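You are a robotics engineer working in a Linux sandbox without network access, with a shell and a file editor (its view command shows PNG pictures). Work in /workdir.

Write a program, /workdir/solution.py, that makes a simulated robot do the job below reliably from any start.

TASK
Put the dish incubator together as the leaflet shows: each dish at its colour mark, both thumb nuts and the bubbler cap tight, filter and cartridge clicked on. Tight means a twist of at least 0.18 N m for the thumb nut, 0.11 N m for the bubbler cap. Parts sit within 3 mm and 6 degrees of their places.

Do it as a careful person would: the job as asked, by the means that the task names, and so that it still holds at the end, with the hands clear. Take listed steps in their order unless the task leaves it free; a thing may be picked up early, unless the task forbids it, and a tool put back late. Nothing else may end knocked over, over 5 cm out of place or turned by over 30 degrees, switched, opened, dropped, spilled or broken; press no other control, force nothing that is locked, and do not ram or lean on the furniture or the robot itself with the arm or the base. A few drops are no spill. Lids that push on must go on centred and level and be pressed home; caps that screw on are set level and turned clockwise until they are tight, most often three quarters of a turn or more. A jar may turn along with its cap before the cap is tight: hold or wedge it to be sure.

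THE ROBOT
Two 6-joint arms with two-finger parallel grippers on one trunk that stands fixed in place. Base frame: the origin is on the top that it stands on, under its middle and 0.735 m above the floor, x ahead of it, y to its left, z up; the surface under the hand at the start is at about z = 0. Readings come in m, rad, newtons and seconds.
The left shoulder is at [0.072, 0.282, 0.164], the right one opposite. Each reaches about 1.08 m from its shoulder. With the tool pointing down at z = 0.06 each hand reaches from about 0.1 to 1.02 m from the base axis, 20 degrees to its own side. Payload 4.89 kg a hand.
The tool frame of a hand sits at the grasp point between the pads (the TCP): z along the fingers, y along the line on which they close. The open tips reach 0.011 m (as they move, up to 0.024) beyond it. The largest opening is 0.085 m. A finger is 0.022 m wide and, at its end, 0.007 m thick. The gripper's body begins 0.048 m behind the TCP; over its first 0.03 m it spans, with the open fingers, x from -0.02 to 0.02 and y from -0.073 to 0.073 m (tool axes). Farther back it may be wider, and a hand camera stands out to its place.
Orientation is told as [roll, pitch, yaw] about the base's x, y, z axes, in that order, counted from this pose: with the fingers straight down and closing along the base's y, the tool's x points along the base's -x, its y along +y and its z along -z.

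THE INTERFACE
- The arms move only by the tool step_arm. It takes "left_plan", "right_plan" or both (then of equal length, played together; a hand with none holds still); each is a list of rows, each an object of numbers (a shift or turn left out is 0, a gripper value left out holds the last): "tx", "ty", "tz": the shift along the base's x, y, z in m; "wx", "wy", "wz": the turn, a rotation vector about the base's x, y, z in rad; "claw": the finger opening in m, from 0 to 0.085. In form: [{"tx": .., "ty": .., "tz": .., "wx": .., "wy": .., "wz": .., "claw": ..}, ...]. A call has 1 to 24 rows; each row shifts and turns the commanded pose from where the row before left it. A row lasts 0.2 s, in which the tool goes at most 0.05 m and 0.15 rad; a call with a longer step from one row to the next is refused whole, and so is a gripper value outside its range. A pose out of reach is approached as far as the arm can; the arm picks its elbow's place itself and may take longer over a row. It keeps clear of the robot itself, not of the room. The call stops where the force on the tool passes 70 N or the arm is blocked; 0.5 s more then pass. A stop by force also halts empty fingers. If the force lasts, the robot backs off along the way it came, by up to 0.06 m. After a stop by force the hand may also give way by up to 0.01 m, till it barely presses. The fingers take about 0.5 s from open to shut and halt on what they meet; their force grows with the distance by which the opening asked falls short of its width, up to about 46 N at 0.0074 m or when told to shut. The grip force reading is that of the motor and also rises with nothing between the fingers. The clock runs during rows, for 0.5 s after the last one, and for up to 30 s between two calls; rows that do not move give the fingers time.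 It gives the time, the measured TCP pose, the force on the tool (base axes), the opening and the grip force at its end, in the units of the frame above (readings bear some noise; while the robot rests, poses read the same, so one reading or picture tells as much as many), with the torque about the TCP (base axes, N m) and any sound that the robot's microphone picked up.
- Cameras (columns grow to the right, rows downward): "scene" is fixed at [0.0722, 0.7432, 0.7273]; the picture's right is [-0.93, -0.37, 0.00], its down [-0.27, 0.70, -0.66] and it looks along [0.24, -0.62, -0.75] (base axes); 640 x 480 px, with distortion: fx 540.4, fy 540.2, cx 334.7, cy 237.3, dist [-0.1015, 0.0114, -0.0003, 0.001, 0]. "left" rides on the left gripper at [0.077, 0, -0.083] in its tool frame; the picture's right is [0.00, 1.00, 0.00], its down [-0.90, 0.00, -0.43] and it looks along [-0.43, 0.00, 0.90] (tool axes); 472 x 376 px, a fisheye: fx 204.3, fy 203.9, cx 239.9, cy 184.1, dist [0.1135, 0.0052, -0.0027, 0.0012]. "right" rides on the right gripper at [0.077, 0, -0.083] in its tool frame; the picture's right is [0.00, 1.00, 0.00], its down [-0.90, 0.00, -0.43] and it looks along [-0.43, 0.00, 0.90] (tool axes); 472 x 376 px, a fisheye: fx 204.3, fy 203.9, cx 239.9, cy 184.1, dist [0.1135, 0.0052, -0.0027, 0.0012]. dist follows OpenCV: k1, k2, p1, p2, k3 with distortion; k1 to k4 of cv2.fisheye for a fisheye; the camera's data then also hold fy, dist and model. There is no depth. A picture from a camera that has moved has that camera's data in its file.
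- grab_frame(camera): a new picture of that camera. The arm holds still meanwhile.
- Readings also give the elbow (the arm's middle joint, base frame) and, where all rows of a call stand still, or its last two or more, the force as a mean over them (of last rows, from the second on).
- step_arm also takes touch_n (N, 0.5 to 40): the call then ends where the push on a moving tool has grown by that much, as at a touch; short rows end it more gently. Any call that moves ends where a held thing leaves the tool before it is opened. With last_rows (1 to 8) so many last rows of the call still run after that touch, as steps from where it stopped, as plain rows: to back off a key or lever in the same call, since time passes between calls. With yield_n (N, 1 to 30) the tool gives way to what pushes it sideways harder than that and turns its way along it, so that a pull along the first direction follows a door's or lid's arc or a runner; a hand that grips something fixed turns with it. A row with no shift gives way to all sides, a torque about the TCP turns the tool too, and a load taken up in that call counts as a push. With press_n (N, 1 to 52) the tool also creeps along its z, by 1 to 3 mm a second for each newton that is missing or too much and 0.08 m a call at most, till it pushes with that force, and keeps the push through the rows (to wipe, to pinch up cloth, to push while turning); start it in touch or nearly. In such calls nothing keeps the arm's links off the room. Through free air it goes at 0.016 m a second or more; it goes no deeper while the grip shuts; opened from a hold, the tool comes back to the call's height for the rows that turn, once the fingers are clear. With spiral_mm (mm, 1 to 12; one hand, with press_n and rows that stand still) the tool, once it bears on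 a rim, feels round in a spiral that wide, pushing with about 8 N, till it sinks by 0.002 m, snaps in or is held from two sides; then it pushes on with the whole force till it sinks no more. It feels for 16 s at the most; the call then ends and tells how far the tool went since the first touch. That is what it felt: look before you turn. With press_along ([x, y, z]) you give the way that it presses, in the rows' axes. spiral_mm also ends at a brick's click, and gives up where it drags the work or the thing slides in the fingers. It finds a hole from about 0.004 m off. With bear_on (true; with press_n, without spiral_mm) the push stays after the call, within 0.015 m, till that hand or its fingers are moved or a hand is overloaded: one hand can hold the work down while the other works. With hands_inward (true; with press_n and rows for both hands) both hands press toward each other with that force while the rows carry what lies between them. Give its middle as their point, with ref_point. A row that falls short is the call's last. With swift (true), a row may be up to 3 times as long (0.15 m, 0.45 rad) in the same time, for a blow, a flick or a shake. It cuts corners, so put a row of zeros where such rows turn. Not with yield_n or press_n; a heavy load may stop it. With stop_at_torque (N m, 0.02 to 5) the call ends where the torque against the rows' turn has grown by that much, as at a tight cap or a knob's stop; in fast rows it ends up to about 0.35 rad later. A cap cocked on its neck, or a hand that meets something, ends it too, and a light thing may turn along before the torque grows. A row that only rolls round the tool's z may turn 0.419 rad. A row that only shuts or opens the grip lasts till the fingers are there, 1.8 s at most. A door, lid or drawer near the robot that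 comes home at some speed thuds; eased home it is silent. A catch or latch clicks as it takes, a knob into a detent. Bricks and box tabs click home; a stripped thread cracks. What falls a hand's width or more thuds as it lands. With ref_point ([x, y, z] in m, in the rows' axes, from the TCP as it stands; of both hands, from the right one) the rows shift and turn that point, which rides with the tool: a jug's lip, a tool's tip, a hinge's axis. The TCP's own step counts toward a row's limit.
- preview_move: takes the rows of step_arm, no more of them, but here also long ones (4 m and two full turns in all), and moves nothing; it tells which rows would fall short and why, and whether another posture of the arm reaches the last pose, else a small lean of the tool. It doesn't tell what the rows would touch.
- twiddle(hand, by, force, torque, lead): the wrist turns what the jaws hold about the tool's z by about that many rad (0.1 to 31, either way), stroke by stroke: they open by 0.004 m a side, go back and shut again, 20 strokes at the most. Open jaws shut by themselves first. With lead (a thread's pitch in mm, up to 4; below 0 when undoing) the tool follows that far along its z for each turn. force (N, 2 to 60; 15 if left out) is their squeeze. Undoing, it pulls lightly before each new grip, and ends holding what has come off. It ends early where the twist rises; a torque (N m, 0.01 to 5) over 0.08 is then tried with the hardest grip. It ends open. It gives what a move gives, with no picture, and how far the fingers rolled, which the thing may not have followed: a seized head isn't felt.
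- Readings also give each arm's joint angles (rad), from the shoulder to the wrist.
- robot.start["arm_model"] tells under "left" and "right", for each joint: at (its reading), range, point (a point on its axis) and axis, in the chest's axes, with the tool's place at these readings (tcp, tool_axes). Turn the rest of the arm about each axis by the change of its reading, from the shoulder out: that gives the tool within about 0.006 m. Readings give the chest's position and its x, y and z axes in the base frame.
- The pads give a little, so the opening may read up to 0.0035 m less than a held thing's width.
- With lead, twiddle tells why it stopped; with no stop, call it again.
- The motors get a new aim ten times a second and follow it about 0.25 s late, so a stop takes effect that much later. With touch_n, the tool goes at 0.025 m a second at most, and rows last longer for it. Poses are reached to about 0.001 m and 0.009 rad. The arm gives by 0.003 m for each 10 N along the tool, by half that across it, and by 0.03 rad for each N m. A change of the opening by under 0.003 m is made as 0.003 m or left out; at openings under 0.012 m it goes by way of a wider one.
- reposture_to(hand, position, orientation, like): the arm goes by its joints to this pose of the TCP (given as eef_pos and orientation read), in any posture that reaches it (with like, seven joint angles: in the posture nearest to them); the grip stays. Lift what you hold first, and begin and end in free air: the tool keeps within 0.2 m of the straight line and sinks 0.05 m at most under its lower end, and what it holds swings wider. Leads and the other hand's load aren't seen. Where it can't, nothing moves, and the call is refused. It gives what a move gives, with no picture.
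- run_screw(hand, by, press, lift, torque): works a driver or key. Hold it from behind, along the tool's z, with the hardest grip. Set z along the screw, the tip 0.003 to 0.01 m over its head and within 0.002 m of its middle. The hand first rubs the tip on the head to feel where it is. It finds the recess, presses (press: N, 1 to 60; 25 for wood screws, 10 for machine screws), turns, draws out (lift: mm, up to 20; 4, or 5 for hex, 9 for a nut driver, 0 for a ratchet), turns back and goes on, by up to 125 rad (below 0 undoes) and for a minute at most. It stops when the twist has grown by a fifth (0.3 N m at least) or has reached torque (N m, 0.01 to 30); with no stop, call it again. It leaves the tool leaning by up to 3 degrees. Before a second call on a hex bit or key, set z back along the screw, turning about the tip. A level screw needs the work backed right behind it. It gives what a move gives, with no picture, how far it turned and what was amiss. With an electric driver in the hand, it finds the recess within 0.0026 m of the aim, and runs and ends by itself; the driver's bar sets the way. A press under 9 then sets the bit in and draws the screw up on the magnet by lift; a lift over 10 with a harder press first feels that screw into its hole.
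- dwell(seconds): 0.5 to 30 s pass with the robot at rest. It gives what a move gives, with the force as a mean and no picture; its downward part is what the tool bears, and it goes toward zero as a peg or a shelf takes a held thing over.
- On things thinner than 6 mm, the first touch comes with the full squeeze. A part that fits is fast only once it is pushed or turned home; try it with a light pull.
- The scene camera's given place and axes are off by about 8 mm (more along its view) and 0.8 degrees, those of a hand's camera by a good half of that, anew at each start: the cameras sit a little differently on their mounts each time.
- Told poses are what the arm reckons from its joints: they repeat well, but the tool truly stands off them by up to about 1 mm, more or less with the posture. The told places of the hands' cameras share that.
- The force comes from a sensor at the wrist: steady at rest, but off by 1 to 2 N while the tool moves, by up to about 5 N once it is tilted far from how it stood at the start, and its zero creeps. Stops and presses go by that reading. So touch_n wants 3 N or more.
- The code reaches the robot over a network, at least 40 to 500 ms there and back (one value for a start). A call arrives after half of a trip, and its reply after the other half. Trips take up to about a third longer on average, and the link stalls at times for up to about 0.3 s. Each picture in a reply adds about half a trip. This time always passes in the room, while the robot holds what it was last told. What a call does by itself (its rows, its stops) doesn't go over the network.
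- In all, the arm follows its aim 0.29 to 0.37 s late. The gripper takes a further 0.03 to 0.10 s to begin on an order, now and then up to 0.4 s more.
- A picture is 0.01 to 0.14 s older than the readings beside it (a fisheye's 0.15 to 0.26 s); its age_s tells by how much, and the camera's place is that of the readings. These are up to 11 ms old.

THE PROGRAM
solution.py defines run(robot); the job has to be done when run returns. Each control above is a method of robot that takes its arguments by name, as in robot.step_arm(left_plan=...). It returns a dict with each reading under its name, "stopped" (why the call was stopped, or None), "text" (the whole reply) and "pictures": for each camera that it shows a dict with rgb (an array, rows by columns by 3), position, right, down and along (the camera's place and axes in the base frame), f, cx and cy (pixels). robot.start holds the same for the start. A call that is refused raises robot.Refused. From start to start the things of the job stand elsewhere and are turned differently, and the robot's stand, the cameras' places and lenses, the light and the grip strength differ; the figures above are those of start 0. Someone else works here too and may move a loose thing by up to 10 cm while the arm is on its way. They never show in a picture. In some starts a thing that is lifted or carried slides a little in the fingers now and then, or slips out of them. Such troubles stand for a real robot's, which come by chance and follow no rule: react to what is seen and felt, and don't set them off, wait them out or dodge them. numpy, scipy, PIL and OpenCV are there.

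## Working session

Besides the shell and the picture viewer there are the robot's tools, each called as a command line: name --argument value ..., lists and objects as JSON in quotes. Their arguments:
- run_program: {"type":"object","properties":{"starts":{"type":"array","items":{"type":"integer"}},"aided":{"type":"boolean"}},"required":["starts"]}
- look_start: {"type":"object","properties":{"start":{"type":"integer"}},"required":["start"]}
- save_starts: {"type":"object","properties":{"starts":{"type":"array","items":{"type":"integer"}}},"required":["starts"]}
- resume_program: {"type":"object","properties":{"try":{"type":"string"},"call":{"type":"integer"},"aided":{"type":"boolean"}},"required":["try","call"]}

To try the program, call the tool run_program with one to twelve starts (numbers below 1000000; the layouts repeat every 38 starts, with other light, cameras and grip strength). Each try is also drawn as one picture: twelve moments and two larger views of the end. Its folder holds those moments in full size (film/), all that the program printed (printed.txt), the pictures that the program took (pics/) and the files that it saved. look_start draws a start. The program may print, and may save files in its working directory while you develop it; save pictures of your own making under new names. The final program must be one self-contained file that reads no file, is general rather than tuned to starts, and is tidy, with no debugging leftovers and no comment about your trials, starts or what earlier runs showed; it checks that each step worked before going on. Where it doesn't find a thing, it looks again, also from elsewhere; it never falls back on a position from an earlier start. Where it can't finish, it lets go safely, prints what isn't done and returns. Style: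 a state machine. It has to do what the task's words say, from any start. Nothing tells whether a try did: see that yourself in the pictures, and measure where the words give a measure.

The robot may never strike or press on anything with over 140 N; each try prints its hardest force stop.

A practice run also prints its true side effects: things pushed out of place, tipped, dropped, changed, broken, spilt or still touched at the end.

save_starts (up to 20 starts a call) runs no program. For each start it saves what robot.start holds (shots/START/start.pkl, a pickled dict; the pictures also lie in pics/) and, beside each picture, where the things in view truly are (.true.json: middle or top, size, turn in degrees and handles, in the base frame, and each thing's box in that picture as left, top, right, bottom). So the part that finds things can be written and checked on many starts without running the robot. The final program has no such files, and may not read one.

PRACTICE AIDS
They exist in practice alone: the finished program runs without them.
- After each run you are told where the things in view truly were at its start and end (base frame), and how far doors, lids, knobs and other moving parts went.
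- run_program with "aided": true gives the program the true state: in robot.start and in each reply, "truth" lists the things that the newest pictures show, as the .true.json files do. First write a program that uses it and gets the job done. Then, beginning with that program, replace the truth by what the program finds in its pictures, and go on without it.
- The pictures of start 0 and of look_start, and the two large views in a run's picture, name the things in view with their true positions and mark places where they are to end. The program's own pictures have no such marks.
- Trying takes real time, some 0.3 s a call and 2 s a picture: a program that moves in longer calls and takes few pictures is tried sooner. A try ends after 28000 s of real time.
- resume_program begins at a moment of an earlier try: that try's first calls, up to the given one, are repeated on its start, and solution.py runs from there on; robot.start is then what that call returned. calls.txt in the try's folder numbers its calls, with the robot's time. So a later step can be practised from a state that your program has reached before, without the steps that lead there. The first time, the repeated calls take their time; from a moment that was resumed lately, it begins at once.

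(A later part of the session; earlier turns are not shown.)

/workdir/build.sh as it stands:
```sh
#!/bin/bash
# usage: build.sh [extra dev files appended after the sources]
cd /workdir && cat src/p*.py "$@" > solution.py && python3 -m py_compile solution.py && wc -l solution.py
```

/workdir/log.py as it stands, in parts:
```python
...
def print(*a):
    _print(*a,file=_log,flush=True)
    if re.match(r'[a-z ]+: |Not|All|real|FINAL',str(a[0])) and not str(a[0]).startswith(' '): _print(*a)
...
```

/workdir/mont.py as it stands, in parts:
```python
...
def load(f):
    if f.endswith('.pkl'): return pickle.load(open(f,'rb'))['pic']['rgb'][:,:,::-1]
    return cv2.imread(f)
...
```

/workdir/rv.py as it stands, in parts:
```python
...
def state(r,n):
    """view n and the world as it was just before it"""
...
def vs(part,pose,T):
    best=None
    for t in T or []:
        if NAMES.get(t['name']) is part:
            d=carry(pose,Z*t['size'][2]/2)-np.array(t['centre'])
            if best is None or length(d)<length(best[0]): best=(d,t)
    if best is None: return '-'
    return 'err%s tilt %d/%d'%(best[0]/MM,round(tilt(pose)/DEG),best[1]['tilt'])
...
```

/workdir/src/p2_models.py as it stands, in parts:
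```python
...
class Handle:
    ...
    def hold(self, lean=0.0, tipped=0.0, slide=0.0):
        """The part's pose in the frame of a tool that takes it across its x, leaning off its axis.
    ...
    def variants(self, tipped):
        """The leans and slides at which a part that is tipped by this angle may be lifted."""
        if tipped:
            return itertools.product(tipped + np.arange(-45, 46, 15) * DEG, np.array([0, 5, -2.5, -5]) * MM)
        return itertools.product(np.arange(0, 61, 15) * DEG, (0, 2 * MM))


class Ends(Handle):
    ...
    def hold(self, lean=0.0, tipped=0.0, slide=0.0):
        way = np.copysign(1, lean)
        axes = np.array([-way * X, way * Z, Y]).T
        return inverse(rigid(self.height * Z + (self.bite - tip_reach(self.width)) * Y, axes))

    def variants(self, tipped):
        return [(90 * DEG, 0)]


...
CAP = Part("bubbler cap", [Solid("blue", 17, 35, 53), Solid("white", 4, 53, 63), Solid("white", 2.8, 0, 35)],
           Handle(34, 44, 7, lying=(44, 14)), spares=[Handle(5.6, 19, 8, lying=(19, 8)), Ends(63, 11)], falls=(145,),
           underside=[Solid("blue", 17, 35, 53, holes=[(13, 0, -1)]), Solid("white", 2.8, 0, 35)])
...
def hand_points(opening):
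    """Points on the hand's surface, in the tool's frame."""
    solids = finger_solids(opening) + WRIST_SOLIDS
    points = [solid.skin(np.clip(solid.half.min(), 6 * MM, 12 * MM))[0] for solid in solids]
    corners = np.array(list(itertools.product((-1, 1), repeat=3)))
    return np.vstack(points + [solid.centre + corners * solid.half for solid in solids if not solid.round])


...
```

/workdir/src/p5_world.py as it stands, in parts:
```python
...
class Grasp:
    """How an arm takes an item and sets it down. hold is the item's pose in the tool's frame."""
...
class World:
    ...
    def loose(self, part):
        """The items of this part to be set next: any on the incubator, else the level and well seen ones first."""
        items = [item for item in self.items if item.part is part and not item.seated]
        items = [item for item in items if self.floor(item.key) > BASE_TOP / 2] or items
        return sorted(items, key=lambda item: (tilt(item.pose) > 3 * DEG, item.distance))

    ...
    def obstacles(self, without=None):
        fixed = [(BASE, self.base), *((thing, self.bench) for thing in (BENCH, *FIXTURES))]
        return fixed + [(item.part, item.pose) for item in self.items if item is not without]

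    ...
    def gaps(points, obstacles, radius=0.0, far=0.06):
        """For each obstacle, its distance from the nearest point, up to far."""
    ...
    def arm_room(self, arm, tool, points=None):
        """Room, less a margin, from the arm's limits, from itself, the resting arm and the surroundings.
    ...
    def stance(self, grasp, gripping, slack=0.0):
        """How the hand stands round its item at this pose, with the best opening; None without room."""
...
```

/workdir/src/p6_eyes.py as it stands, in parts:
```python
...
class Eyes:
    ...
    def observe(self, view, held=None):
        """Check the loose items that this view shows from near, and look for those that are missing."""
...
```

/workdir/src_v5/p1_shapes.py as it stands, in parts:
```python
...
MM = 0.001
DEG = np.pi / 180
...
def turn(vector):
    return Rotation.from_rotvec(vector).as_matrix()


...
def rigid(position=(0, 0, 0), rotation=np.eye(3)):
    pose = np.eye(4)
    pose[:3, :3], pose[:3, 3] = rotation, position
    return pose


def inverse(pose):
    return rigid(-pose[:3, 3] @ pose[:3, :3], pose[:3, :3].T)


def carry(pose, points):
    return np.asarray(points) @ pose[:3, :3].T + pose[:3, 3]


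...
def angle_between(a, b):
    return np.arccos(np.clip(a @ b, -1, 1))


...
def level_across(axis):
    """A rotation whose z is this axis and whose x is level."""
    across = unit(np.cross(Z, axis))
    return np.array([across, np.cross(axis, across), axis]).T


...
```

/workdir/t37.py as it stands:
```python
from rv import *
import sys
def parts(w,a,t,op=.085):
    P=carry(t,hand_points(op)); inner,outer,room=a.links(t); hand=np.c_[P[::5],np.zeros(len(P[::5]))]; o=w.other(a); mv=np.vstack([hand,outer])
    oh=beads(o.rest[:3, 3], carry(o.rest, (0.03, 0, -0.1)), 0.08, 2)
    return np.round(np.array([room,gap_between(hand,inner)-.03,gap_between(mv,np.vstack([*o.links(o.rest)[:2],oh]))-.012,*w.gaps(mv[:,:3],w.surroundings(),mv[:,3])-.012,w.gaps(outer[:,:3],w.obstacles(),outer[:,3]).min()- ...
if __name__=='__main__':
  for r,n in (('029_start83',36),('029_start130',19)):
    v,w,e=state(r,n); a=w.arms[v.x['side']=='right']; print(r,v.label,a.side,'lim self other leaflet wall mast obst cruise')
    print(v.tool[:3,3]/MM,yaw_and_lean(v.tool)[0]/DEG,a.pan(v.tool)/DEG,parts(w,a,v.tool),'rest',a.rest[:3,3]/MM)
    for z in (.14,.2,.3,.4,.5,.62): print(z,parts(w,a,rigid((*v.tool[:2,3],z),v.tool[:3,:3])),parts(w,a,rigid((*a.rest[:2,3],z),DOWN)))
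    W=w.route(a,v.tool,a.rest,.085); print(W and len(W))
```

```bash
cd /workdir && cat > t54.py <<'EOF'
from t37 import *
v,w,e=state('030_start148',67); w.upset.add(CAP); e.observe(v)
it=w.loose(CAP)[0]; print(carry(inverse(w.bench),it.key)/MM, it.key/MM, vs(CAP,it.pose,v.truth), it.pose[:3,2], (inverse(w.bench)@it.pose)[:3,2])
for h in [CAP.handle,*CAP.spares]:
  for size,slide in h.variants(it.tipped):
    if slide: continue
    for lean in {size,-size}:
      arm=w.arms[1]
      g=Grasp(arm,it,h,h.hold(lean,it.tipped,slide))
      pose=rigid(it.pose[:3,3],level_across(it.pose[:3,2]))
      for ang in np.arange(18)*20*DEG:
        gr=pose@rigid(rotation=turn(ang*Z)); tool=gr@inverse(g.hold)
        if abs(tool[2,1])<.3 and angle_between(tool[:3,2],-Z)<65*DEG:
            shut=carry(tool,hand_points(h.width))
            print(int(h.width/MM),round(lean/DEG),round(ang/DEG),np.round((inverse(w.bench)@tool)[:3,2],2),parts(w,arm,tool,h.width),round(w.gaps(shut,w.obstacles(it),far=.01).min()/MM,1),round(w.arm_room(arm,tool,shut)/MM),bool(w.stance(g,gr)))
EOF
python3 t54.py; ls runs/030_start148 | head -20; ls runs/030_start148/film
```

```text
[ 218.  -658.3  -31. ] [ 568.  -646.4   17. ] err[-0.7 -0.5 -0. ] tilt 90/90 [-1.   0.2 -0. ] [-0.9  0.3 -0. ]
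34 45 180 [ 0.7 -0.2 -0.7] [ 37. 271. 578.  48. -34.  48.  45. -87.] 2.6 -32 False
34 -45 0 [ 0.7 -0.2 -0.7] [ 37. 276. 578.  48. -34.  48.  45. -87.] 2.6 -32 False
34 60 180 [ 0.5 -0.2 -0.9] [ 82. 310. 515.  48. -39.  48.  45. -87.] 2.7 -39 False
34 -60 0 [ 0.5 -0.2 -0.9] [ 69. 318. 515.  48. -38.  48.  45. -87.] 2.7 -38 False
34 75 180 [ 0.2 -0.1 -1. ] [132. 328. 490.  48. -49.  48.  45. -87.] 2.8 -49 False
34 -75 0 [ 0.2 -0.1 -1. ] [ 62. 355. 490.  48. -47.  48.  45. -87.] 2.8 -47 False
34 90 180 [ 0. -0. -1.] [188. 342. 488.  48. -75.  48.  45. -87.] 3.0 -75 False
34 -90 0 [ 0. -0. -1.] [ 50. 382. 488.  48. -75.  48.  45. -87.] 3.0 -75 False
34 105 180 [-0.2  0.1 -1. ] [ 246.  346.  497.   48. -107.   48.   45.  -87.] 2.8 -107 False
34 -105 0 [-0.2  0.1 -1. ] [  34.  385.  497.   48. -107.   48.   45.  -87.] 2.8 -107 False
34 120 180 [-0.5  0.2 -0.9] [ 208.  337.  518.   48. -116.   48.   45.  -87.] 2.7 -116 False
34 -120 0 [-0.5  0.2 -0.9] [  15.  374.  518.   48. -116.   48.   45.  -87.] 2.7 -116 False
34 135 180 [-0.7  0.2 -0.7] [ 144.  307.  548.   48. -122.   48.   45.  -87.] 2.6 -122 False
34 -135 0 [-0.7  0.2 -0.7] [  -6.  343.  548.   48. -122.   48.   45.  -87.] 2.6 -6 False
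5 45 180 [ 0.7 -0.2 -0.7] [ 35. 286. 568.  48. -38.  48.  45. -81.] 8.6 -38 False
5 -45 0 [ 0.7 -0.2 -0.7] [ 35. 290. 568.  48. -38.  48.  45. -81.] 8.6 -38 False
5 60 180 [ 0.5 -0.2 -0.9] [ 80. 328. 512.  48. -46.  48.  45. -81.] 8.7 -46 False
5 -60 0 [ 0.5 -0.2 -0.9] [ 62. 334. 512.  48. -45.  48.  45. -81.] 8.7 -45 False
5 75 180 [ 0.2 -0.1 -1. ] [131. 344. 491.  48. -56.  48.  45. -81.] 8.8 -56 False
5 -75 0 [ 0.2 -0.1 -1. ] [ 56. 371. 491.  48. -56.  48.  45. -81.] 8.8 -56 False
5 90 180 [ 0. -0. -1.] [188. 356. 491.  48. -87.  48.  45. -81.] 9.0 -87 False
5 -90 0 [ 0. -0. -1.] [ 45. 396. 491.  48. -87.  48.  45. -81.] 9.0 -87 False
5 105 180 [-0.2  0.1 -1. ] [ 247.  355.  502.   48. -119.   48.   45.  -81.] 8.8 -119 False
5 -105 0 [-0.2  0.1 -1. ] [  29.  395.  502.   48. -119.   48.   45.  -81.] 8.8 -119 False
5 120 180 [-0.5  0.2 -0.9] [ 178.  338.  525.   48. -110.   48.   45.  -81.] 8.7 -110 False
5 -120 0 [-0.5  0.2 -0.9] [  11.  376.  525.   48. -110.   48.   45.  -81.] 8.7 -110 False
5 135 180 [-0.7  0.2 -0.7] [ 111.  296.  558.   48. -122.   48.   45.  -81.] 8.6 -122 False
5 -135 0 [-0.7  0.2 -0.7] [  -9.  333.  558.   48. -122.   48.   45.  -81.] 8.6 -9 False
63 90 120 [ 0.3  0.8 -0.5] [  45.  344.  648.   48. -104.   48.   23. -119.] -28.8 -104 False
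63 90 140 [ 0.2  0.6 -0.8] [ 109.  370.  585.   48. -104.   48.   45.  -89.] 1.2 -104 False
63 90 160 [ 0.1  0.3 -0.9] [ 160.  386.  532.   48. -114.   48.   45.  -87.] 2.7 -114 False
63 90 180 [ 0. -0. -1.] [187. 390. 491.  48. -81.  48.  45. -84.] 6.0 -81 False
63 90 200 [-0.1 -0.3 -0.9] [158. 389. 465.  48. -53.  48.  45. -87.] 2.7 -53 False
63 90 220 [-0.2 -0.6 -0.8] [146. 374. 449.  48. -22.  48.  45. -89.] 1.2 -12 False
63 90 240 [-0.3 -0.8 -0.5] [107. 353. 446.  48. -21.  48.  23. -88.] 1.5 -12 False
63 -90 120 [ 0.3  0.8 -0.5] [ 220.  314.  648.   48. -104.   48.   23.  -88.] 1.5 -104 False
63 -90 140 [ 0.2  0.6 -0.8] [ 268.  340.  585.   48. -104.   48.   45.  -89.] 1.2 -104 False
63 -90 160 [ 0.1  0.3 -0.9] [ 238.  360.  532.   48. -114.   48.   45.  -87.] 2.7 -114 False
63 -90 180 [ 0. -0. -1.] [187. 380. 491.  48. -81.  48.  45. -84.] 6.0 -81 False
63 -90 200 [-0.1 -0.3 -0.9] [158. 381. 465.  48. -28.  48.  45. -87.] 2.7 -28 False
63 -90 220 [-0.2 -0.6 -0.8] [146. 376. 449.  48. -25.  48.  45. -89.] 1.2 -17 False
63 -90 240 [-0.3 -0.8 -0.5] [ 107.  355.  446.   48.  -24.   48.   23. -119.] -28.8 -16 False
calls.txt
film
film.png
log.txt
pics
printed.txt
s029.pkl
s056.pkl
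s075.pkl
s098.pkl
s117.pkl
s136.pkl
s155.pkl
s164.pkl
s183.pkl
s220.pkl
s233.pkl
s272.pkl
s292.pkl
s296.pkl
00_0s.png
01_34s.png
02_96s.png
03_122s.png
04_155s.png
05_217s.png
06_274s.png
07_385s.png
08_497s.png
09_657s.png
10_936s.png
11_1014s.png
```

```bash
cd /workdir && cat hist.py | head -30; python3 hist.py 030_start148 cap | cut -c1-150 | head -70; ls runs | grep -E "start(34|72|110)$"
```

```text
from rv import *
import re
import sys
r=sys.argv[1]; last={}
for f in sorted(glob.glob(rd(r)+'/v*.pkl')):
    x=pickle.load(open(f,'rb'))
    cur=sorted((t['name'][:12],np.round(np.array(t['centre'])*1000).astype(int).tolist(),int(t['tilt']),int(t['yaw'])) for t in x['truth'] if re.search(sys.argv[2],t['name']))
    new=[c for c in cur if str(c) not in last]
    for c in cur: last[str(c)]=1
    if new: print(f[-7:-4],x['label'],x['part'],new)
000 survey None [('bubbler cap', [497, -360, 25], 90, -162)]
012 deliver dish plate [('bubbler cap', [581, -648, 17], 90, 81)]
026_start72
```

```bash
cd /workdir && cat src/p6_eyes.py
```

```text
# ---------------------------------------------------------------- finding things

CAMERA_SIGMA = [4 * MM] * 3 + [0.7 * DEG] * 3 + [0.004, 0.006, 0.006]
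SIGHT, NEAR = 0.55, 0.29
LEAST_MERIT = 0.38
MISTAKEN_FOR = {"water": ("mat",), "pink": ("glass", "red")}


def on_the_flat(shift, swing):
    """A fit's sigma for something that stands level at a known height."""
    return [shift, shift, 1e-5, 1e-5, 1e-5, swing]


def loosely(shift, rise, swing):
    """A fit's sigma for something that may be tipped."""
    return [shift, shift, rise, swing, swing, swing]


class Plan:
    """A picture laid flat on a level plane under the camera."""

    def __init__(self, view, height, cell, half_size):
        steps = np.arange(-half_size, half_size, cell)
        x, y = np.meshgrid(view.eye[0] + steps, view.eye[1] + steps, indexing="ij")
        self.view, self.cell, self.points = view, cell, np.dstack([x, y, np.full(x.shape, height)])
        self.pixels = view.project(self.points)
        self.colours, self.inside = view.colours(self.pixels), view.in_frame(self.pixels)

    def painted(self, paint, sheen=0.0):
        return self.inside & (likeness(paint, self.colours, sheen) > 0.5)

    def blobs(self, mask, least, most):
        """The pixels at the middles of patches whose largest inner circle has a radius in this range."""
        filled = np.zeros(mask.shape, np.uint8)
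        outlines, _ = cv2.findContours(mask.astype(np.uint8), cv2.RETR_LIST, cv2.CHAIN_APPROX_NONE)
        for outline in outlines:
            if cv2.contourArea(outline) < (4 * most / self.cell) ** 2:
                cv2.drawContours(filled, [outline], 0, 1, cv2.FILLED)
        depth = cv2.distanceTransform(filled, cv2.DIST_L2, 5) * self.cell
        count, labels = cv2.connectedComponents((depth > least).astype(np.uint8))
        patches = [np.nonzero(labels == label) for label in range(1, count)]
        return [self.pixels[patch].mean(0) for patch in patches if depth[patch].max() < most]

    def rings(self, radius):
        """The pixels at the middles of bright rings round a darker hole."""
        bright, size = self.colours.min(-1), round(radius / self.cell)
        kernel = cv2.circle(np.zeros((2 * size + 1,) * 2, np.uint8), (size, size), size, 1)
        hole = cv2.blur(bright, (size, size))
        return self.blobs(cv2.erode(bright, kernel) > 1.12 * hole + 0.02, 0, radius)

    def windows(self, paint, radius):
        """The pixels at the middles of round gaps of about this radius in a paint."""
        count, labels = cv2.connectedComponents((~self.painted(paint)).astype(np.uint8))
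        shares = np.bincount(labels.ravel()) * self.cell ** 2 / (np.pi * radius ** 2)
        return [self.pixels[labels == label].mean(0) for label in range(1, count) if 0.5 < shares[label] < 2.5]

    def unlike_the_ground(self, bench):
        """Where the picture is bluer than the table, and where it is paler than the board."""
        below = self.view.at_height(self.pixels, BOARD_TOP)
        off_board = BOARD.distance(carry(inverse(bench), below)) > 3 * MM
        shade, board = self.colours[..., 0], (~off_board & self.painted("board")).astype(np.float32)
        window = (round(0.14 / self.cell),) * 2
        paler = shade * cv2.blur(board, window) > 1.16 * cv2.blur(shade * board, window)
        return off_board & self.painted("water"), ~off_board & self.painted("glass") & paler


def attitudes(part, tips):
    """Rotations in which a part may be found, tipped by these angles."""
    for tip in tips:
        yaws = range(0, 360, 20) if 0 < tip < np.pi else range(0, 360 // part.sides, 15) if part.sides else [0]
        yield from (turn(yaw * DEG * Z) @ turn(tip * X) for yaw in yaws)


class Eyes:
    """Keeps the world in step with the pictures."""

    def __init__(self, world):
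        self.world = world
        self.marks = {}

    def face(self):
        """The flat features on the incubator's top."""
        return [MAT, *(Solid(colour, (3, 18), -0.02, 0, place) for colour, place in self.marks.items())]

    def landmarks(self):
        """What the incubator is known by, and the least quality of a true fit.

        The cover's walls blur the edges of the mat, so the dishes stand in for it once they are set.
        """
        world = self.world
        dishes = [item for item in world.items if item.seated and item.part in DISHES.values()]
        if len(dishes) < len(DISHES):
            return [*self.face(), *([RING] if self.marks else [])], 0.3
        lids = [dish.part.shown[0].moved(carry(inverse(world.base), dish.key)) for dish in dishes]
        return [*self.face()[1:], RING, *lids], 0.15

    def screens(self, without=None):
        """The solids that may hide something or be its backdrop."""
        world = self.world
        things = [(item.part.shown, item.pose) for item in world.items if item is not without]
        things += [([HOUSING, SOCKET, NIPPLE, *STUDS, MAT], world.base), ([HOLDER, BOARD], world.bench),
                   (LEAFLET.solids, world.leaflet)]
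        return [(solid, pose) for solids, pose in things for solid in solids if solid.paint not in CLEAR_PAINTS]

    @staticmethod
    def base_guesses(view):
        """Poses at which a plan of the picture looks like the white housing with its dark mat."""
        plan = Plan(view, BASE_TOP, 6 * MM, 0.75)
        seen = view.sees(plan.points.reshape(-1, 3)).reshape(plan.points.shape[:2])
        shades = np.where(seen, plan.colours.min(-1), 0.5).astype(np.float32)
        steps = np.arange(-30, 31) * plan.cell
        patch, guesses = np.array(list(itertools.product(steps, steps, [-0.01 * MM]))), []
        for yaw in np.arange(0, 360, 5) * DEG:
            local = patch @ turn(yaw * Z)
            outside = HOUSING.distance(local - MM * Z)
            shade = np.where(MAT.distance(local) <= 0, 0.15, np.where(outside <= 0, 1.0, 0.5))
            shade, mask = (image.reshape(61, 61).astype(np.float32) for image in (shade, outside < 20 * MM))
            match = np.nan_to_num(cv2.matchTemplate(shades, shade, cv2.TM_CCOEFF_NORMED, mask=mask), posinf=0)
            row, column = np.unravel_index(match.argmax(), match.shape)
            guesses.append((match.max(), rigid(plan.points[row + 30, column + 30], turn(yaw * Z))))
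        return [pose for score, pose in sorted(guesses, key=lambda guess: -guess[0])[:3] if score > 0.55]

    def find_base(self, views, near=None):
        """Search the views for the incubator, anywhere or near a pose. Returns its pose, or None."""
        best, (solids, best_quality) = None, self.landmarks()
        for view in views:
            for guess in self.base_guesses(view):
                if near is not None and not np.allclose(guess, near, atol=(0.7, 0.7, 0.7, 0.12)):
                    continue
                reach = max(3, 12 * MM * view.focal[0] / length(view.eye - guess[:3, 3]))
                pose, quality = fit(solids, guess, [view], on_the_flat(10 * MM, 5 * DEG), np.geomspace(reach, 1.5, 5))
                if quality > best_quality:
                    best, best_quality = pose, quality
        return best

    def read_marks(self, views):
        """Learn which colour stands at which mark. Returns whether all four were clear."""
        votes = np.zeros((4, 4))
        for view, (row, place) in itertools.product(views, enumerate(MARK_PLACES)):
            strip = carry(self.world.on_base(place), np.outer(spread(14 * MM, 4 * MM), Y))
            strip = strip[view.sees(strip, self.screens())]
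            if len(strip):
                votes[row] += [view.paint_at(colour, strip).sum() for colour in COLOURS]
        order = max(itertools.permutations(range(4)), key=lambda order: votes[range(4), order].sum())
        self.marks = {COLOURS[index]: place for index, place in zip(order, MARK_PLACES)}
        return (votes[range(4), order] > 0.6 * votes.sum(1) + 2).all()

    def calibrate(self, views):
        """Fit one camera's error, with the incubator's pose, to views from several sides."""
        world, camera, found = self.world, views[0].camera, self.find_base(views, self.world.base)
        if found is not None:
            world.base = world.bench = found
        for sigma, reaches in [(8 * MM, (12, 9, 6, 4, 3)), (3 * MM, (2.5, 2, 1.5))]:
            world.base, quality = fit(self.face(), world.base, views, on_the_flat(sigma, 2 * DEG) + CAMERA_SIGMA,
                                      reaches, self.screens())
            if not self.marks and not self.read_marks(views):
                self.marks = {}
        return quality > 0.45 and bool(self.marks) and length(camera.error[:3]) < 25 * MM

    def find_board(self, views):
        """Place the board, which the incubator stands on at first."""
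        world = self.world
        pose, quality = fit([BOARD, HOLDER], world.base, views, on_the_flat(10 * MM, 2 * DEG),
                            screens=[(HOUSING, world.base)])
        world.bench = pose if quality > 0.3 else world.base

    def find_leaflet(self, views):
        """Place the leaflet behind the board: where the views, laid on its plane, show the same print."""
        world, across, details = self.world, np.arange(-350, 351, 5) * MM, []
        sheet = carry(world.bench @ LEAFLET_POSE, list(itertools.product([0], across, np.arange(20, 280, 5) * MM)))
        for view in views:
            shade = cv2.blur(view.colours(view.project(sheet).reshape(len(across), -1, 2)).min(-1), (1, 3))
            shade[~view.sees(sheet).reshape(shade.shape)] = np.nan
            details.append(np.tanh(np.gradient(shade, axis=0) / 0.15))
        alike = sum(np.nansum(first * second, 1) for first, second in itertools.combinations(details, 2))
        printed = np.clip(alike, 0, np.median(alike[np.abs(across) < 0.12]))
        world.leaflet_shift = max(across[np.abs(across) < 0.12],
                                  key=lambda shift: printed[np.abs(across - shift) < 212 * MM].sum())

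    def sightings(self, part, low, high):
        """Spots of two plans that may show one of the part's solids, and how it would be tipped."""
        tips = self.world.tips(part)
        if part is BOTTLE:
            neck, glass, water = part.shown
            mouth = neck.moved(neck.centre + neck.half * Z)
            yield from ((mouth, pixel, tips[:1]) for pixel in high.rings(10 * MM))
            for solid, mask in zip((water, glass), low.unlike_the_ground(self.world.bench)):
                yield from ((solid, pixel, tips) for pixel in low.blobs(mask, 9 * MM, 35 * MM))
        if part is DISHES["yellow"]:
            yield from ((part.solids[1], pixel, tips[:1]) for pixel in low.windows("yellow", 11 * MM))
        if part in DISHES.values() and part in self.world.upset:
            bottom = part.underside[0]
            pixels = low.blobs(low.painted(bottom.paint, bottom.sheen), 12 * MM, 33 * MM)
            yield from ((bottom, pixel, tips[-1:]) for pixel in pixels)
        for solid in part.shown[:2 if part is CARTRIDGE else 1]:
            least = solid.half.min() if tips.any() else solid.half[0]
            if solid.paint in VIVID_PAINTS:
                pixels = low.blobs(low.painted(solid.paint), 0.6 * least, 1.3 * solid.half[0] + 10 * MM)
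                yield from ((solid, pixel, tips) for pixel in pixels)

    def explained(self, view, paint, pixel):
        """Whether a spot of this paint belongs to the robot, the leaflet or something known."""
        world = self.world
        low, high = (view.at_height(pixel[None], height) for height in (0.01, 0.085))
        if length(low[0] - view.eye) > SIGHT or view.shows_robot_at(low[0]):
            return True
        alike = (paint, *MISTAKEN_FOR.get(paint, ())) if paint in VIVID_PAINTS else (*CLEAR_PAINTS, "white")
        things = [(item.part.solids, item.pose) for item in world.items]
        things += [([*self.face(), RING], world.base), ([HOLDER], world.bench)]
        screens = [(solid, pose) for solids, pose in things for solid in solids if solid.paint in alike]
        screens += [(SOCKET, world.base)] if paint == "black" else []
        tall = [(solid, pose) for thing, pose in world.surroundings() for solid in thing.solids]
        return not (view.sees(low, screens) & view.sees(high, tall))[0]

    def guesses(self, view, part, solid, pixel, tips):
        """Poses at which the part, resting on something, shows this solid at this pixel."""
        tops = self.world.tops()
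        for rotation in attitudes(part, tips):
            rise = (rotation @ solid.centre)[2] - (part.skin @ rotation[2]).min()
            for height, face, pose in tops:
                point = view.at_height(pixel, height + rise)
                if face.distance(carry(inverse(pose), point - (rise + MM) * Z)) <= 6 * MM:
                    yield rigid(point - rotation @ solid.centre, rotation)
                    if face is BOARD:
                        break

    def laid_level(self, part, pose):
        """The nearest pose in which the part rests on the level face under it."""
        axis, key = pose[:3, 2], part.shown[0].centre
        tip = min(self.world.tips(part), key=lambda tip: abs(tip - tilt(pose)))
        resting = np.sin(tip) * unit(axis * (1, 1, 0)) + np.cos(tip) * Z
        rotation = level_across(resting) if 0 < tip < np.pi else turn(shortest_turn(axis, resting)) @ pose[:3, :3]
        level = rigid(carry(pose, key) - rotation @ key, rotation)
        floor = self.world.floor(carry(pose, key)) + (TUBE_PLAY if part is CAP and tilt(level) < 45 * DEG else 0)
        return shifted(level, (floor - carry(level, part.skin)[:, 2].min()) * Z)

    def over_board(self, points, margin):
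        offsets = carry(inverse(self.world.bench), points) - BOARD.centre
        return (np.abs(offsets) < BOARD.half + margin)[:, :2].all(1)

    def propped(self, part, pose):
        """The pose in which a flat-bottomed part rests here, perhaps with one end on the board."""
        foot, level = part.solids[-1], turn(shortest_turn(pose[:3, 2], Z)) @ pose[:3, :3]
        rim = foot.sharp_edges()[:, :3] * (1, 1, 0) @ level.T
        floors = BOARD_TOP * self.over_board(rim + pose[:3, 3], 3 * MM)
        slope_x, slope_y, height = linprog(Z, -(rim + Z), -floors, bounds=(None, None)).x
        return rigid((*pose[:2, 3], height), turn((slope_y, -slope_x, 0)) @ level)

    def in_the_holder(self, part, pose):
        """Whether the part would lie where the holder is."""
        depth = -HOLDER.distance(carry(inverse(self.world.bench) @ pose, part.skin)).min()
        return depth > 7 * MM and (part is not CAP or tilt(pose) > 20 * DEG)

    @staticmethod
    def judge(part, pose, views, screens, sigma, reaches=(4, 3, 2, 1.5)):
        """Fit the part. Returns its pose and a merit that counts both its edges and its paints."""
        pose, quality = fit(part.looks(pose), pose, views, sigma, reaches, screens)
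        seen, painted = appearance(part, pose, views[-1], screens)
        return pose, quality / (0.75 if part is BOTTLE else 1) * ramp(painted, 0.2, 0.7) * ramp(seen, 0.3, 0.6)

    def measure(self, part, pose, views, screens):
        """Fit the part at rest on the level or on the board's edge, or tipped where near views clearly say so."""
        options, level = [], self.laid_level(part, pose)
        if distance_to(views[-1], part, pose) < NEAR:
            swing, doubt = (25 * DEG, 0.1 / len(views)) if part.can_lie else (8 * DEG, 0.25)
            pose, merit = self.judge(part, pose, views, screens, loosely(5 * MM, 3 * MM * len(views), swing))
            level = self.laid_level(part, pose)
            shift, swing = part.apart(pose, level)
            if shift > 4 * MM or swing > max(3 * DEG, 3 * MM / part.bound):
                sunk = max(0, -self.world.gaps(carry(pose, part.skin), self.world.obstacles()[:2]).min())
                sight = views[-1].eye - pose[:3, 3]
                options.append((shifted(pose, sunk * sight / sight[2]), merit - doubt))
        level, merit = self.judge(part, level, views, screens, on_the_flat(5 * MM, 15 * DEG))
        sunk = self.over_board(carry(level, part.skin), -4 * MM).any() and level[2, 3] < BOARD_TOP / 2
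        options.append((level, merit - 0.15 * sunk))
        if not part.can_lie and tilt(self.propped(part, level)) > tilt(level) + 1 * DEG:
            for _ in range(2):
                level, merit = self.judge(part, self.propped(part, level), views, screens, on_the_flat(5 * MM, 5 * DEG))
            options.append((level, merit))
        return max(options, key=lambda option: option[1])

    def identify(self, part, guesses, views, screens):
        """The best of these guesses, fitted, and its merit. Standing is likelier than lying."""
        screens = [screen for screen in screens if any(view.may_matter(screen, part, guesses[0]) for view in views)]
        reaches, count = ((8, 4), 6) if part is BOTTLE else ((4,), 3)
        rough = [self.judge(part, guess, views, screens, on_the_flat(5 * MM, 8 * DEG), reaches)
                 for guess in guesses if not self.in_the_holder(part, guess)]
        rough = sorted((pair for pair in rough if pair[1] > LEAST_MERIT / 4), key=lambda pair: -pair[1])
        kinds = [[pose for pose, _ in rough if np.digitize(tilt(pose), (20 * DEG, UPTURNED)) == kind] for kind in range(3)]
        fine = [self.measure(part, pose, views, screens) for pose in kinds[0][:3] + kinds[1][:count] + kinds[2][:3]]
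        return max(fine, key=lambda pair: pair[1] - 0.06 * abs(wrap(tilt(pair[0]), np.pi)), default=(guesses[0], 0.0))

    def search(self, views, leads=()):
        """Add to the world those missing parts that the views show. leads are items just given up."""
        world, found = self.world, []
        for view in views if world.missing() else ():
            plans = [Plan(view, height, 1.5 * MM, min(0.42, 1.5 * view.eye[2])) for height in (0.025, 0.075)]
            trials = [(item.part, item.part.heart, view.project(item.key), [item.pose]) for item in leads]
            trials += [(part, solid.paint, pixel, list(self.guesses(view, part, solid, pixel, tips)))
                       for part in dict.fromkeys(world.missing())
                       for solid, pixel, tips in self.sightings(part, *plans)
                       if not self.explained(view, solid.paint, pixel)]
            found += [(*self.identify(part, guesses, [view], self.screens()), part, view, paint, pixel)
                      for part, paint, pixel, guesses in trials]
        for pose, merit, part, view, paint, pixel in sorted(found, key=lambda each: -each[1]):
            if merit > LEAST_MERIT and part in world.missing() and not self.explained(view, paint, pixel):
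                world.items.append(Item(part, pose, view))

    def follow_base(self, view):
        """Fit the incubator anew where the view shows it well; what is on it moves along."""
        world, (solids, least_quality) = self.world, self.landmarks()
        dishes = [dish.shown[0] for dish in DISHES.values() if MAT not in solids]
        screens = [screen for screen in self.screens() if screen[0] not in (HOUSING, MAT, *dishes)]
        outline = carry(world.base, np.vstack([solid.sharp_edges()[:, :3] + solid.centre for solid in solids]))
        if length(view.eye - world.base[:3, 3]) > NEAR or view.sees(outline, screens).mean() < 0.4:
            return
        pose, quality = fit(solids, world.base, [view], on_the_flat(2 * MM, 0.5 * DEG), (4, 3, 2, 1.5), screens)
        if quality < least_quality:
            pose = self.find_base([view], world.base)
        if pose is not None:
            for item in world.items:
                if item.seated:
                    item.pose = pose @ inverse(world.base) @ item.pose
            world.base = pose

    def follow_holder(self, view):
        """Correct the board's place by the holder on it, where the view shows that well."""
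        world, screens = self.world, [screen for screen in self.screens() if screen[0] is not HOLDER]
        outline = carry(world.bench, HOLDER.sharp_edges()[:, :3] + HOLDER.centre)
        if length(view.eye - outline.mean(0)) < 0.24 and view.sees(outline, screens).mean() > 0.7:
            pose, quality = fit([HOLDER], world.bench, [view], on_the_flat(3 * MM, 1e-5), screens=screens)
            if quality > 0.5:
                world.bench = pose

    def observe(self, view, held=None):
        """Check the loose items that this view shows from near, and look for those that are missing."""
        world, doubted = self.world, {}
        self.follow_base(view)
        self.follow_holder(view)
        for item in world.items:
            part, screens = item.part, self.screens(item)
            if item.seated or item is held or distance_to(view, part, item.pose) > NEAR:
                continue
            screens = [screen for screen in screens if view.may_matter(screen, part, item.pose)]
            seen, painted = appearance(part, item.pose, view, screens)
            pose, merit = self.judge(part, item.pose, [view], screens, on_the_flat(5 * MM, 10 * DEG))
            unsure = merit < LEAST_MERIT or item.distance > NEAR or length((pose - item.pose)[:3, 3]) > 3 * MM
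            if (seen > 0.85 and unsure) or (seen > 0.6 and merit < LEAST_MERIT / 3):
                doubted[item] = painted > 0.4 and merit > LEAST_MERIT / 2
        world.items = [item for item in world.items if item not in doubted]
        self.search([view], doubted)
        for item, likely in doubted.items():
            pixel = view.project(item.key)
            if likely and item.part in world.missing() and not self.explained(view, item.part.heart, pixel):
                world.items.append(item)

    def refine(self, item, view, earlier):
        """Fit an item to this view, together with an earlier near one if they agree. Returns whether it is made out."""
        part = item.part
        tips = [*self.world.tips(part), *[45 * DEG] * part.can_lie]
        pivots = [solid.centre for solid in (part.shown[::2] if part is BOTTLE else part.shown[:1])]
        guesses = [rigid(carry(item.pose, pivot) - rotation @ pivot, rotation)
                   for pivot, rotation in itertools.product(pivots, attitudes(part, tips))]
        near = earlier and distance_to(earlier, part, item.pose) < NEAR
        for views in ([earlier, view], [view]) if near else ([view],):
            pose, merit = self.identify(part, [item.pose, *guesses], views, self.screens(item))
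            if merit > LEAST_MERIT:
                item.pose = pose
                item.seen_in(view)
                return True
        return False

    def look(self, arm, held=None):
        """Take a picture and bring the world up to date with it."""
        view = arm.picture(self.world.other(arm))
        self.observe(view, held)
        return view

    def settle(self, item, view, sigma, least_merit=LEAST_MERIT / 2):
        """Fit a seated item anew, where the view shows it. Returns whether it does."""
        pose, merit = self.judge(item.part, item.pose, [view], self.screens(item), sigma)
        if merit > least_merit:
            item.pose = pose
        return merit > least_merit
```

```bash
cd /workdir && python3 hist.py 026_start72 cap | cut -c1-150; grep -i -E "cap" runs/026_start72/printed.txt | head; tail -3 runs/026_start72/calls.txt; sed -n 1,60p log.py; grep -n -i cap shots/34/pics/*scene*.true.json | head -3; python3 -c "
import json,glob
for f in glob.glob('/workdir/shots/34/pics/*scene*.true.json'):
    for t in json.load(open(f)) if isinstance(json.load(open(f)),list) else json.load(open(f))['things']:
        if 'cap' in t['name']: print(t)
"
```

```text
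000 survey None [('bubbler cap', [497, -360, 25], 90, -162)]
40 66.2 s preview_move
41 70.2 s step_arm
42 70.3 s grab_frame


# ======== dev logging only
import pickle, time, re
np.set_printoptions(precision=1, suppress=True, linewidth=200)
NAMES={'dish plate':PLATE,'chamber cover':COVER,'thumb nut':NUT,'humidifier bottle':BOTTLE,'bubbler cap':CAP,'gas filter':FILTER,'carbon cartridge':CARTRIDGE,**{c+' culture dish':DISHES[c] for c in COLOURS}}
_print=print; _log=open('log.txt','w')
def print(*a):
    _print(*a,file=_log,flush=True)
    if re.match(r'[a-z ]+: |Not|All|real|FINAL',str(a[0])) and not str(a[0]).startswith(' '): _print(*a)
class D: seen=[]; n=0; truth=None; job=None; calls=0; state=''; saved=0; t0=time.time()
MOST_TROUBLES=7
def save_state(j):
    w=j.world; its=w.items
    pickle.dump(dict(calls=D.calls,n=D.n,base=w.base,bench=w.bench,shift=w.leaflet_shift,marks=j.eyes.marks,arm=j.arm.side,
        cams=[(a.camera.error,a.camera.white) for a in j.arms],model=j.link.robot.start['arm_model'],
        items=[(i.part.name,i.pose,i.seated) for i in its],steps=[(its.index(s.item) if s.item else None,s.done,s.turns) for s in j.steps]),open('s%03d.pkl'%D.calls,'wb'))
def vs_truth(part,pose):
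    best=None
    for t in D.truth or []:
        if NAMES.get(t['name']) is part:
            d=carry(pose,Z*t['size'][2]/2)-np.array(t['centre'])
            if best is None or length(d)<length(best[0]): best=(d,t)
    if best is None: return '-'
    d,t=best
    yaw=wrap(heading(pose)-t['yaw']*DEG,np.pi/2)/DEG if part.sides and t['tilt']<45 else 0
    return 'err%s tilt %d/%d yaw %.0f'%(d/MM,round(tilt(pose)/DEG),t['tilt'],yaw)
def base_vs_truth(w):
    for t in D.truth or []:
        if 'base' in t['name']: return 'base%s'%((carry(w.base,(0,-.002,0))-t['centre'])[:2]/MM)
    return ''
_call=Link.call
def call(self,control,**a):
    r=_call(self,control,**a); D.calls+=1
    if control=='grab_frame':
        D.truth=r.get('truth'); D.seen=D.seen+(D.truth or [])
    elif control!='preview_move':
        extra=[re.sub('; the commanded pose.*','',l)[:150] for l in r['text'].split('\n') if not l.startswith(('left','right','chest','t:','truth','hardest','stops so','strokes','head pan'))]
        extra=[l for l in extra if 'changed by as much' not in l]
        if extra: print('     .',control,extra,'z %.1f'%(D.job.arm.pose[2,3]/MM))
    return r
Link.call=call
_fol=Arm.follow
def follow(self,way):
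    try: return _fol(self,way)
    except Trouble:
        print('     follow miss',(self.pose-way[-1])[:3,3]/MM,'at',self.pose[:3,3]/MM,yaw_and_lean(self.pose)[0]/DEG,self.link.reading['text'][:900].replace('\n',' ; ')); raise
Arm.follow=follow
_low=Arm.lower
def lower(self,goal):
    try: return _low(self,goal)
    except Trouble:
        print('     lower stop',(self.pose-goal)[:3,3]/MM,self.read('contact_force'),self.read('ft_torque')*100); raise
Arm.lower=lower
_pic=Arm.picture
def picture(self,other):
    v=_pic(self,other); j=D.job; w=j.world; v.n=D.n
    pic=dict(v.picture); pic['rgb']=cv2.imencode('.png',pic['rgb'])[1]
    parts=[*dict.fromkeys(KIT)]
    pickle.dump(dict(pic=pic,truth=D.truth,tool=v.tool,opening=self.opening,side=self.side,label=D.state,body=v.body,error=self.camera.error,white=self.camera.white,
1:{"time_s": 0.0, "things": [{"name": "dish plate", "centre": [0.4, 0.168, 0.015], "size": [0.056, 0.104, 0.013], "yaw": 14.0, "tilt": 0, "foot_top_z": [0.008, 0.021], "box": [196, 289, 249, 336]}, {"name": "dish plate", "centre": [0.143, 0.266, 0.015], "size": [0.056, 0.104, 0.013], "yaw": -78.0, "tilt": 0, "foot_top_z": [0.008, 0.021], "box": [196, 409, 237, 467]}, {"name": "blue culture dish", "centre": [0.235, -0.296, 0.015], "size": [0.037, 0.037, 0.014], "yaw": -90.0, "tilt": 0, "foot_top_z": [0.008, 0.022], "box": [433, 296, 450, 313]}, {"name": "red culture dish", "centre": [0.335, -0.209, 0.015], "size": [0.037, 0.037, 0.014], "yaw": 38.0, "tilt": 0, "foot_top_z": [0.008, 0.022], "box": [380, 272, 396, 288]}, {"name": "green culture dish", "centre": [0.318, -0.281, 0.015], "size": [0.037, 0.037, 0.014], "yaw": -80.0, "tilt": 0, "foot_top_z": [0.008, 0.022], "box": [410, 267, 427, 283]}, {"name": "yellow culture dish", "centre": [0.243, -0.228,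 0.015], "size": [0.037, 0.037, 0.014], "yaw": -80.0, "tilt": 0, "foot_top_z": [0.008, 0.022], "box": [403, 303, 420, 320]}, {"name": "chamber cover", "centre": [0.357, 0.333, 0.037], "size": [0.162, 0.124, 0.058], "yaw": 125.0, "tilt": 0, "foot_top_z": [0.008, 0.066], "box": [116, 305, 201, 360]}, {"name": "humidifier bottle", "centre": [0.446, -0.129, 0.042], "size": [0.036, 0.036, 0.068], "yaw": -159.0, "tilt": 0, "foot_top_z": [0.008, 0.076], "box": [327, 235, 347, 262]}, {"name": "thumb nut", "centre": [0.258, -0.385, 0.015], "size": [0.026, 0.026, 0.014], "yaw": 46.0, "tilt": 0, "foot_top_z": [0.008, 0.022], "box": [464, 276, 476, 288]}, {"name": "thumb nut", "centre": [0.326, -0.386, 0.015], "size": [0.026, 0.026, 0.014], "yaw": 5.0, "tilt": 0, "foot_top_z": [0.008, 0.022], "box": [451, 252, 463, 263]}, {"name": "bubbler cap", "centre": [0.497, -0.36, 0.025], "size": [0.034, 0.034, 0.063], "yaw": -162.0, "tilt": 90, "foot_top_z": [0.008, 0.042], "box": [407, 193, 427, 213]}, {"name": "gas filter", "centre": [0.401, -0.223, 0.024], "size": [0.03, 0.03, 0.032], "yaw": 170.0, "tilt": 0, "foot_top_z": [0.008, 0.04], "box": [374, 246, 388, 259]}, {"name": "carbon cartridge", "centre": [0.488, -0.284, 0.021], "size": [0.026, 0.026, 0.058], "yaw": -173.0, "tilt": 90, "foot_top_z": [0.008, 0.034], "box": [379, 203, 400, 227]}, {"name": "incubator leaflet", "centre": [0.581, 0.022, 0.133], "size": [0.42, 0.193, 0.265], "yaw": -80.0, "tilt": 0, "foot_top_z": [0.0, 0.265], "box": [139, 106, 353, 300]}, {"name": "incubator kit board", "centre": [0.315, -0.023, 0.023], "size": [0.76, 0.31, 0.046], "yaw": -80.0, "tilt": 0, "foot_top_z": [0.0, 0.046], "box": [132, 195, 481, 461]}]}
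{'name': 'bubbler cap', 'centre': [0.497, -0.36, 0.025], 'size': [0.034, 0.034, 0.063], 'yaw': -162.0, 'tilt': 90, 'foot_top_z': [0.008, 0.042], 'box': [407, 193, 427, 213]}
```

```bash
cd /workdir && ./build.sh log.py
```

```text
2200 solution.py
```

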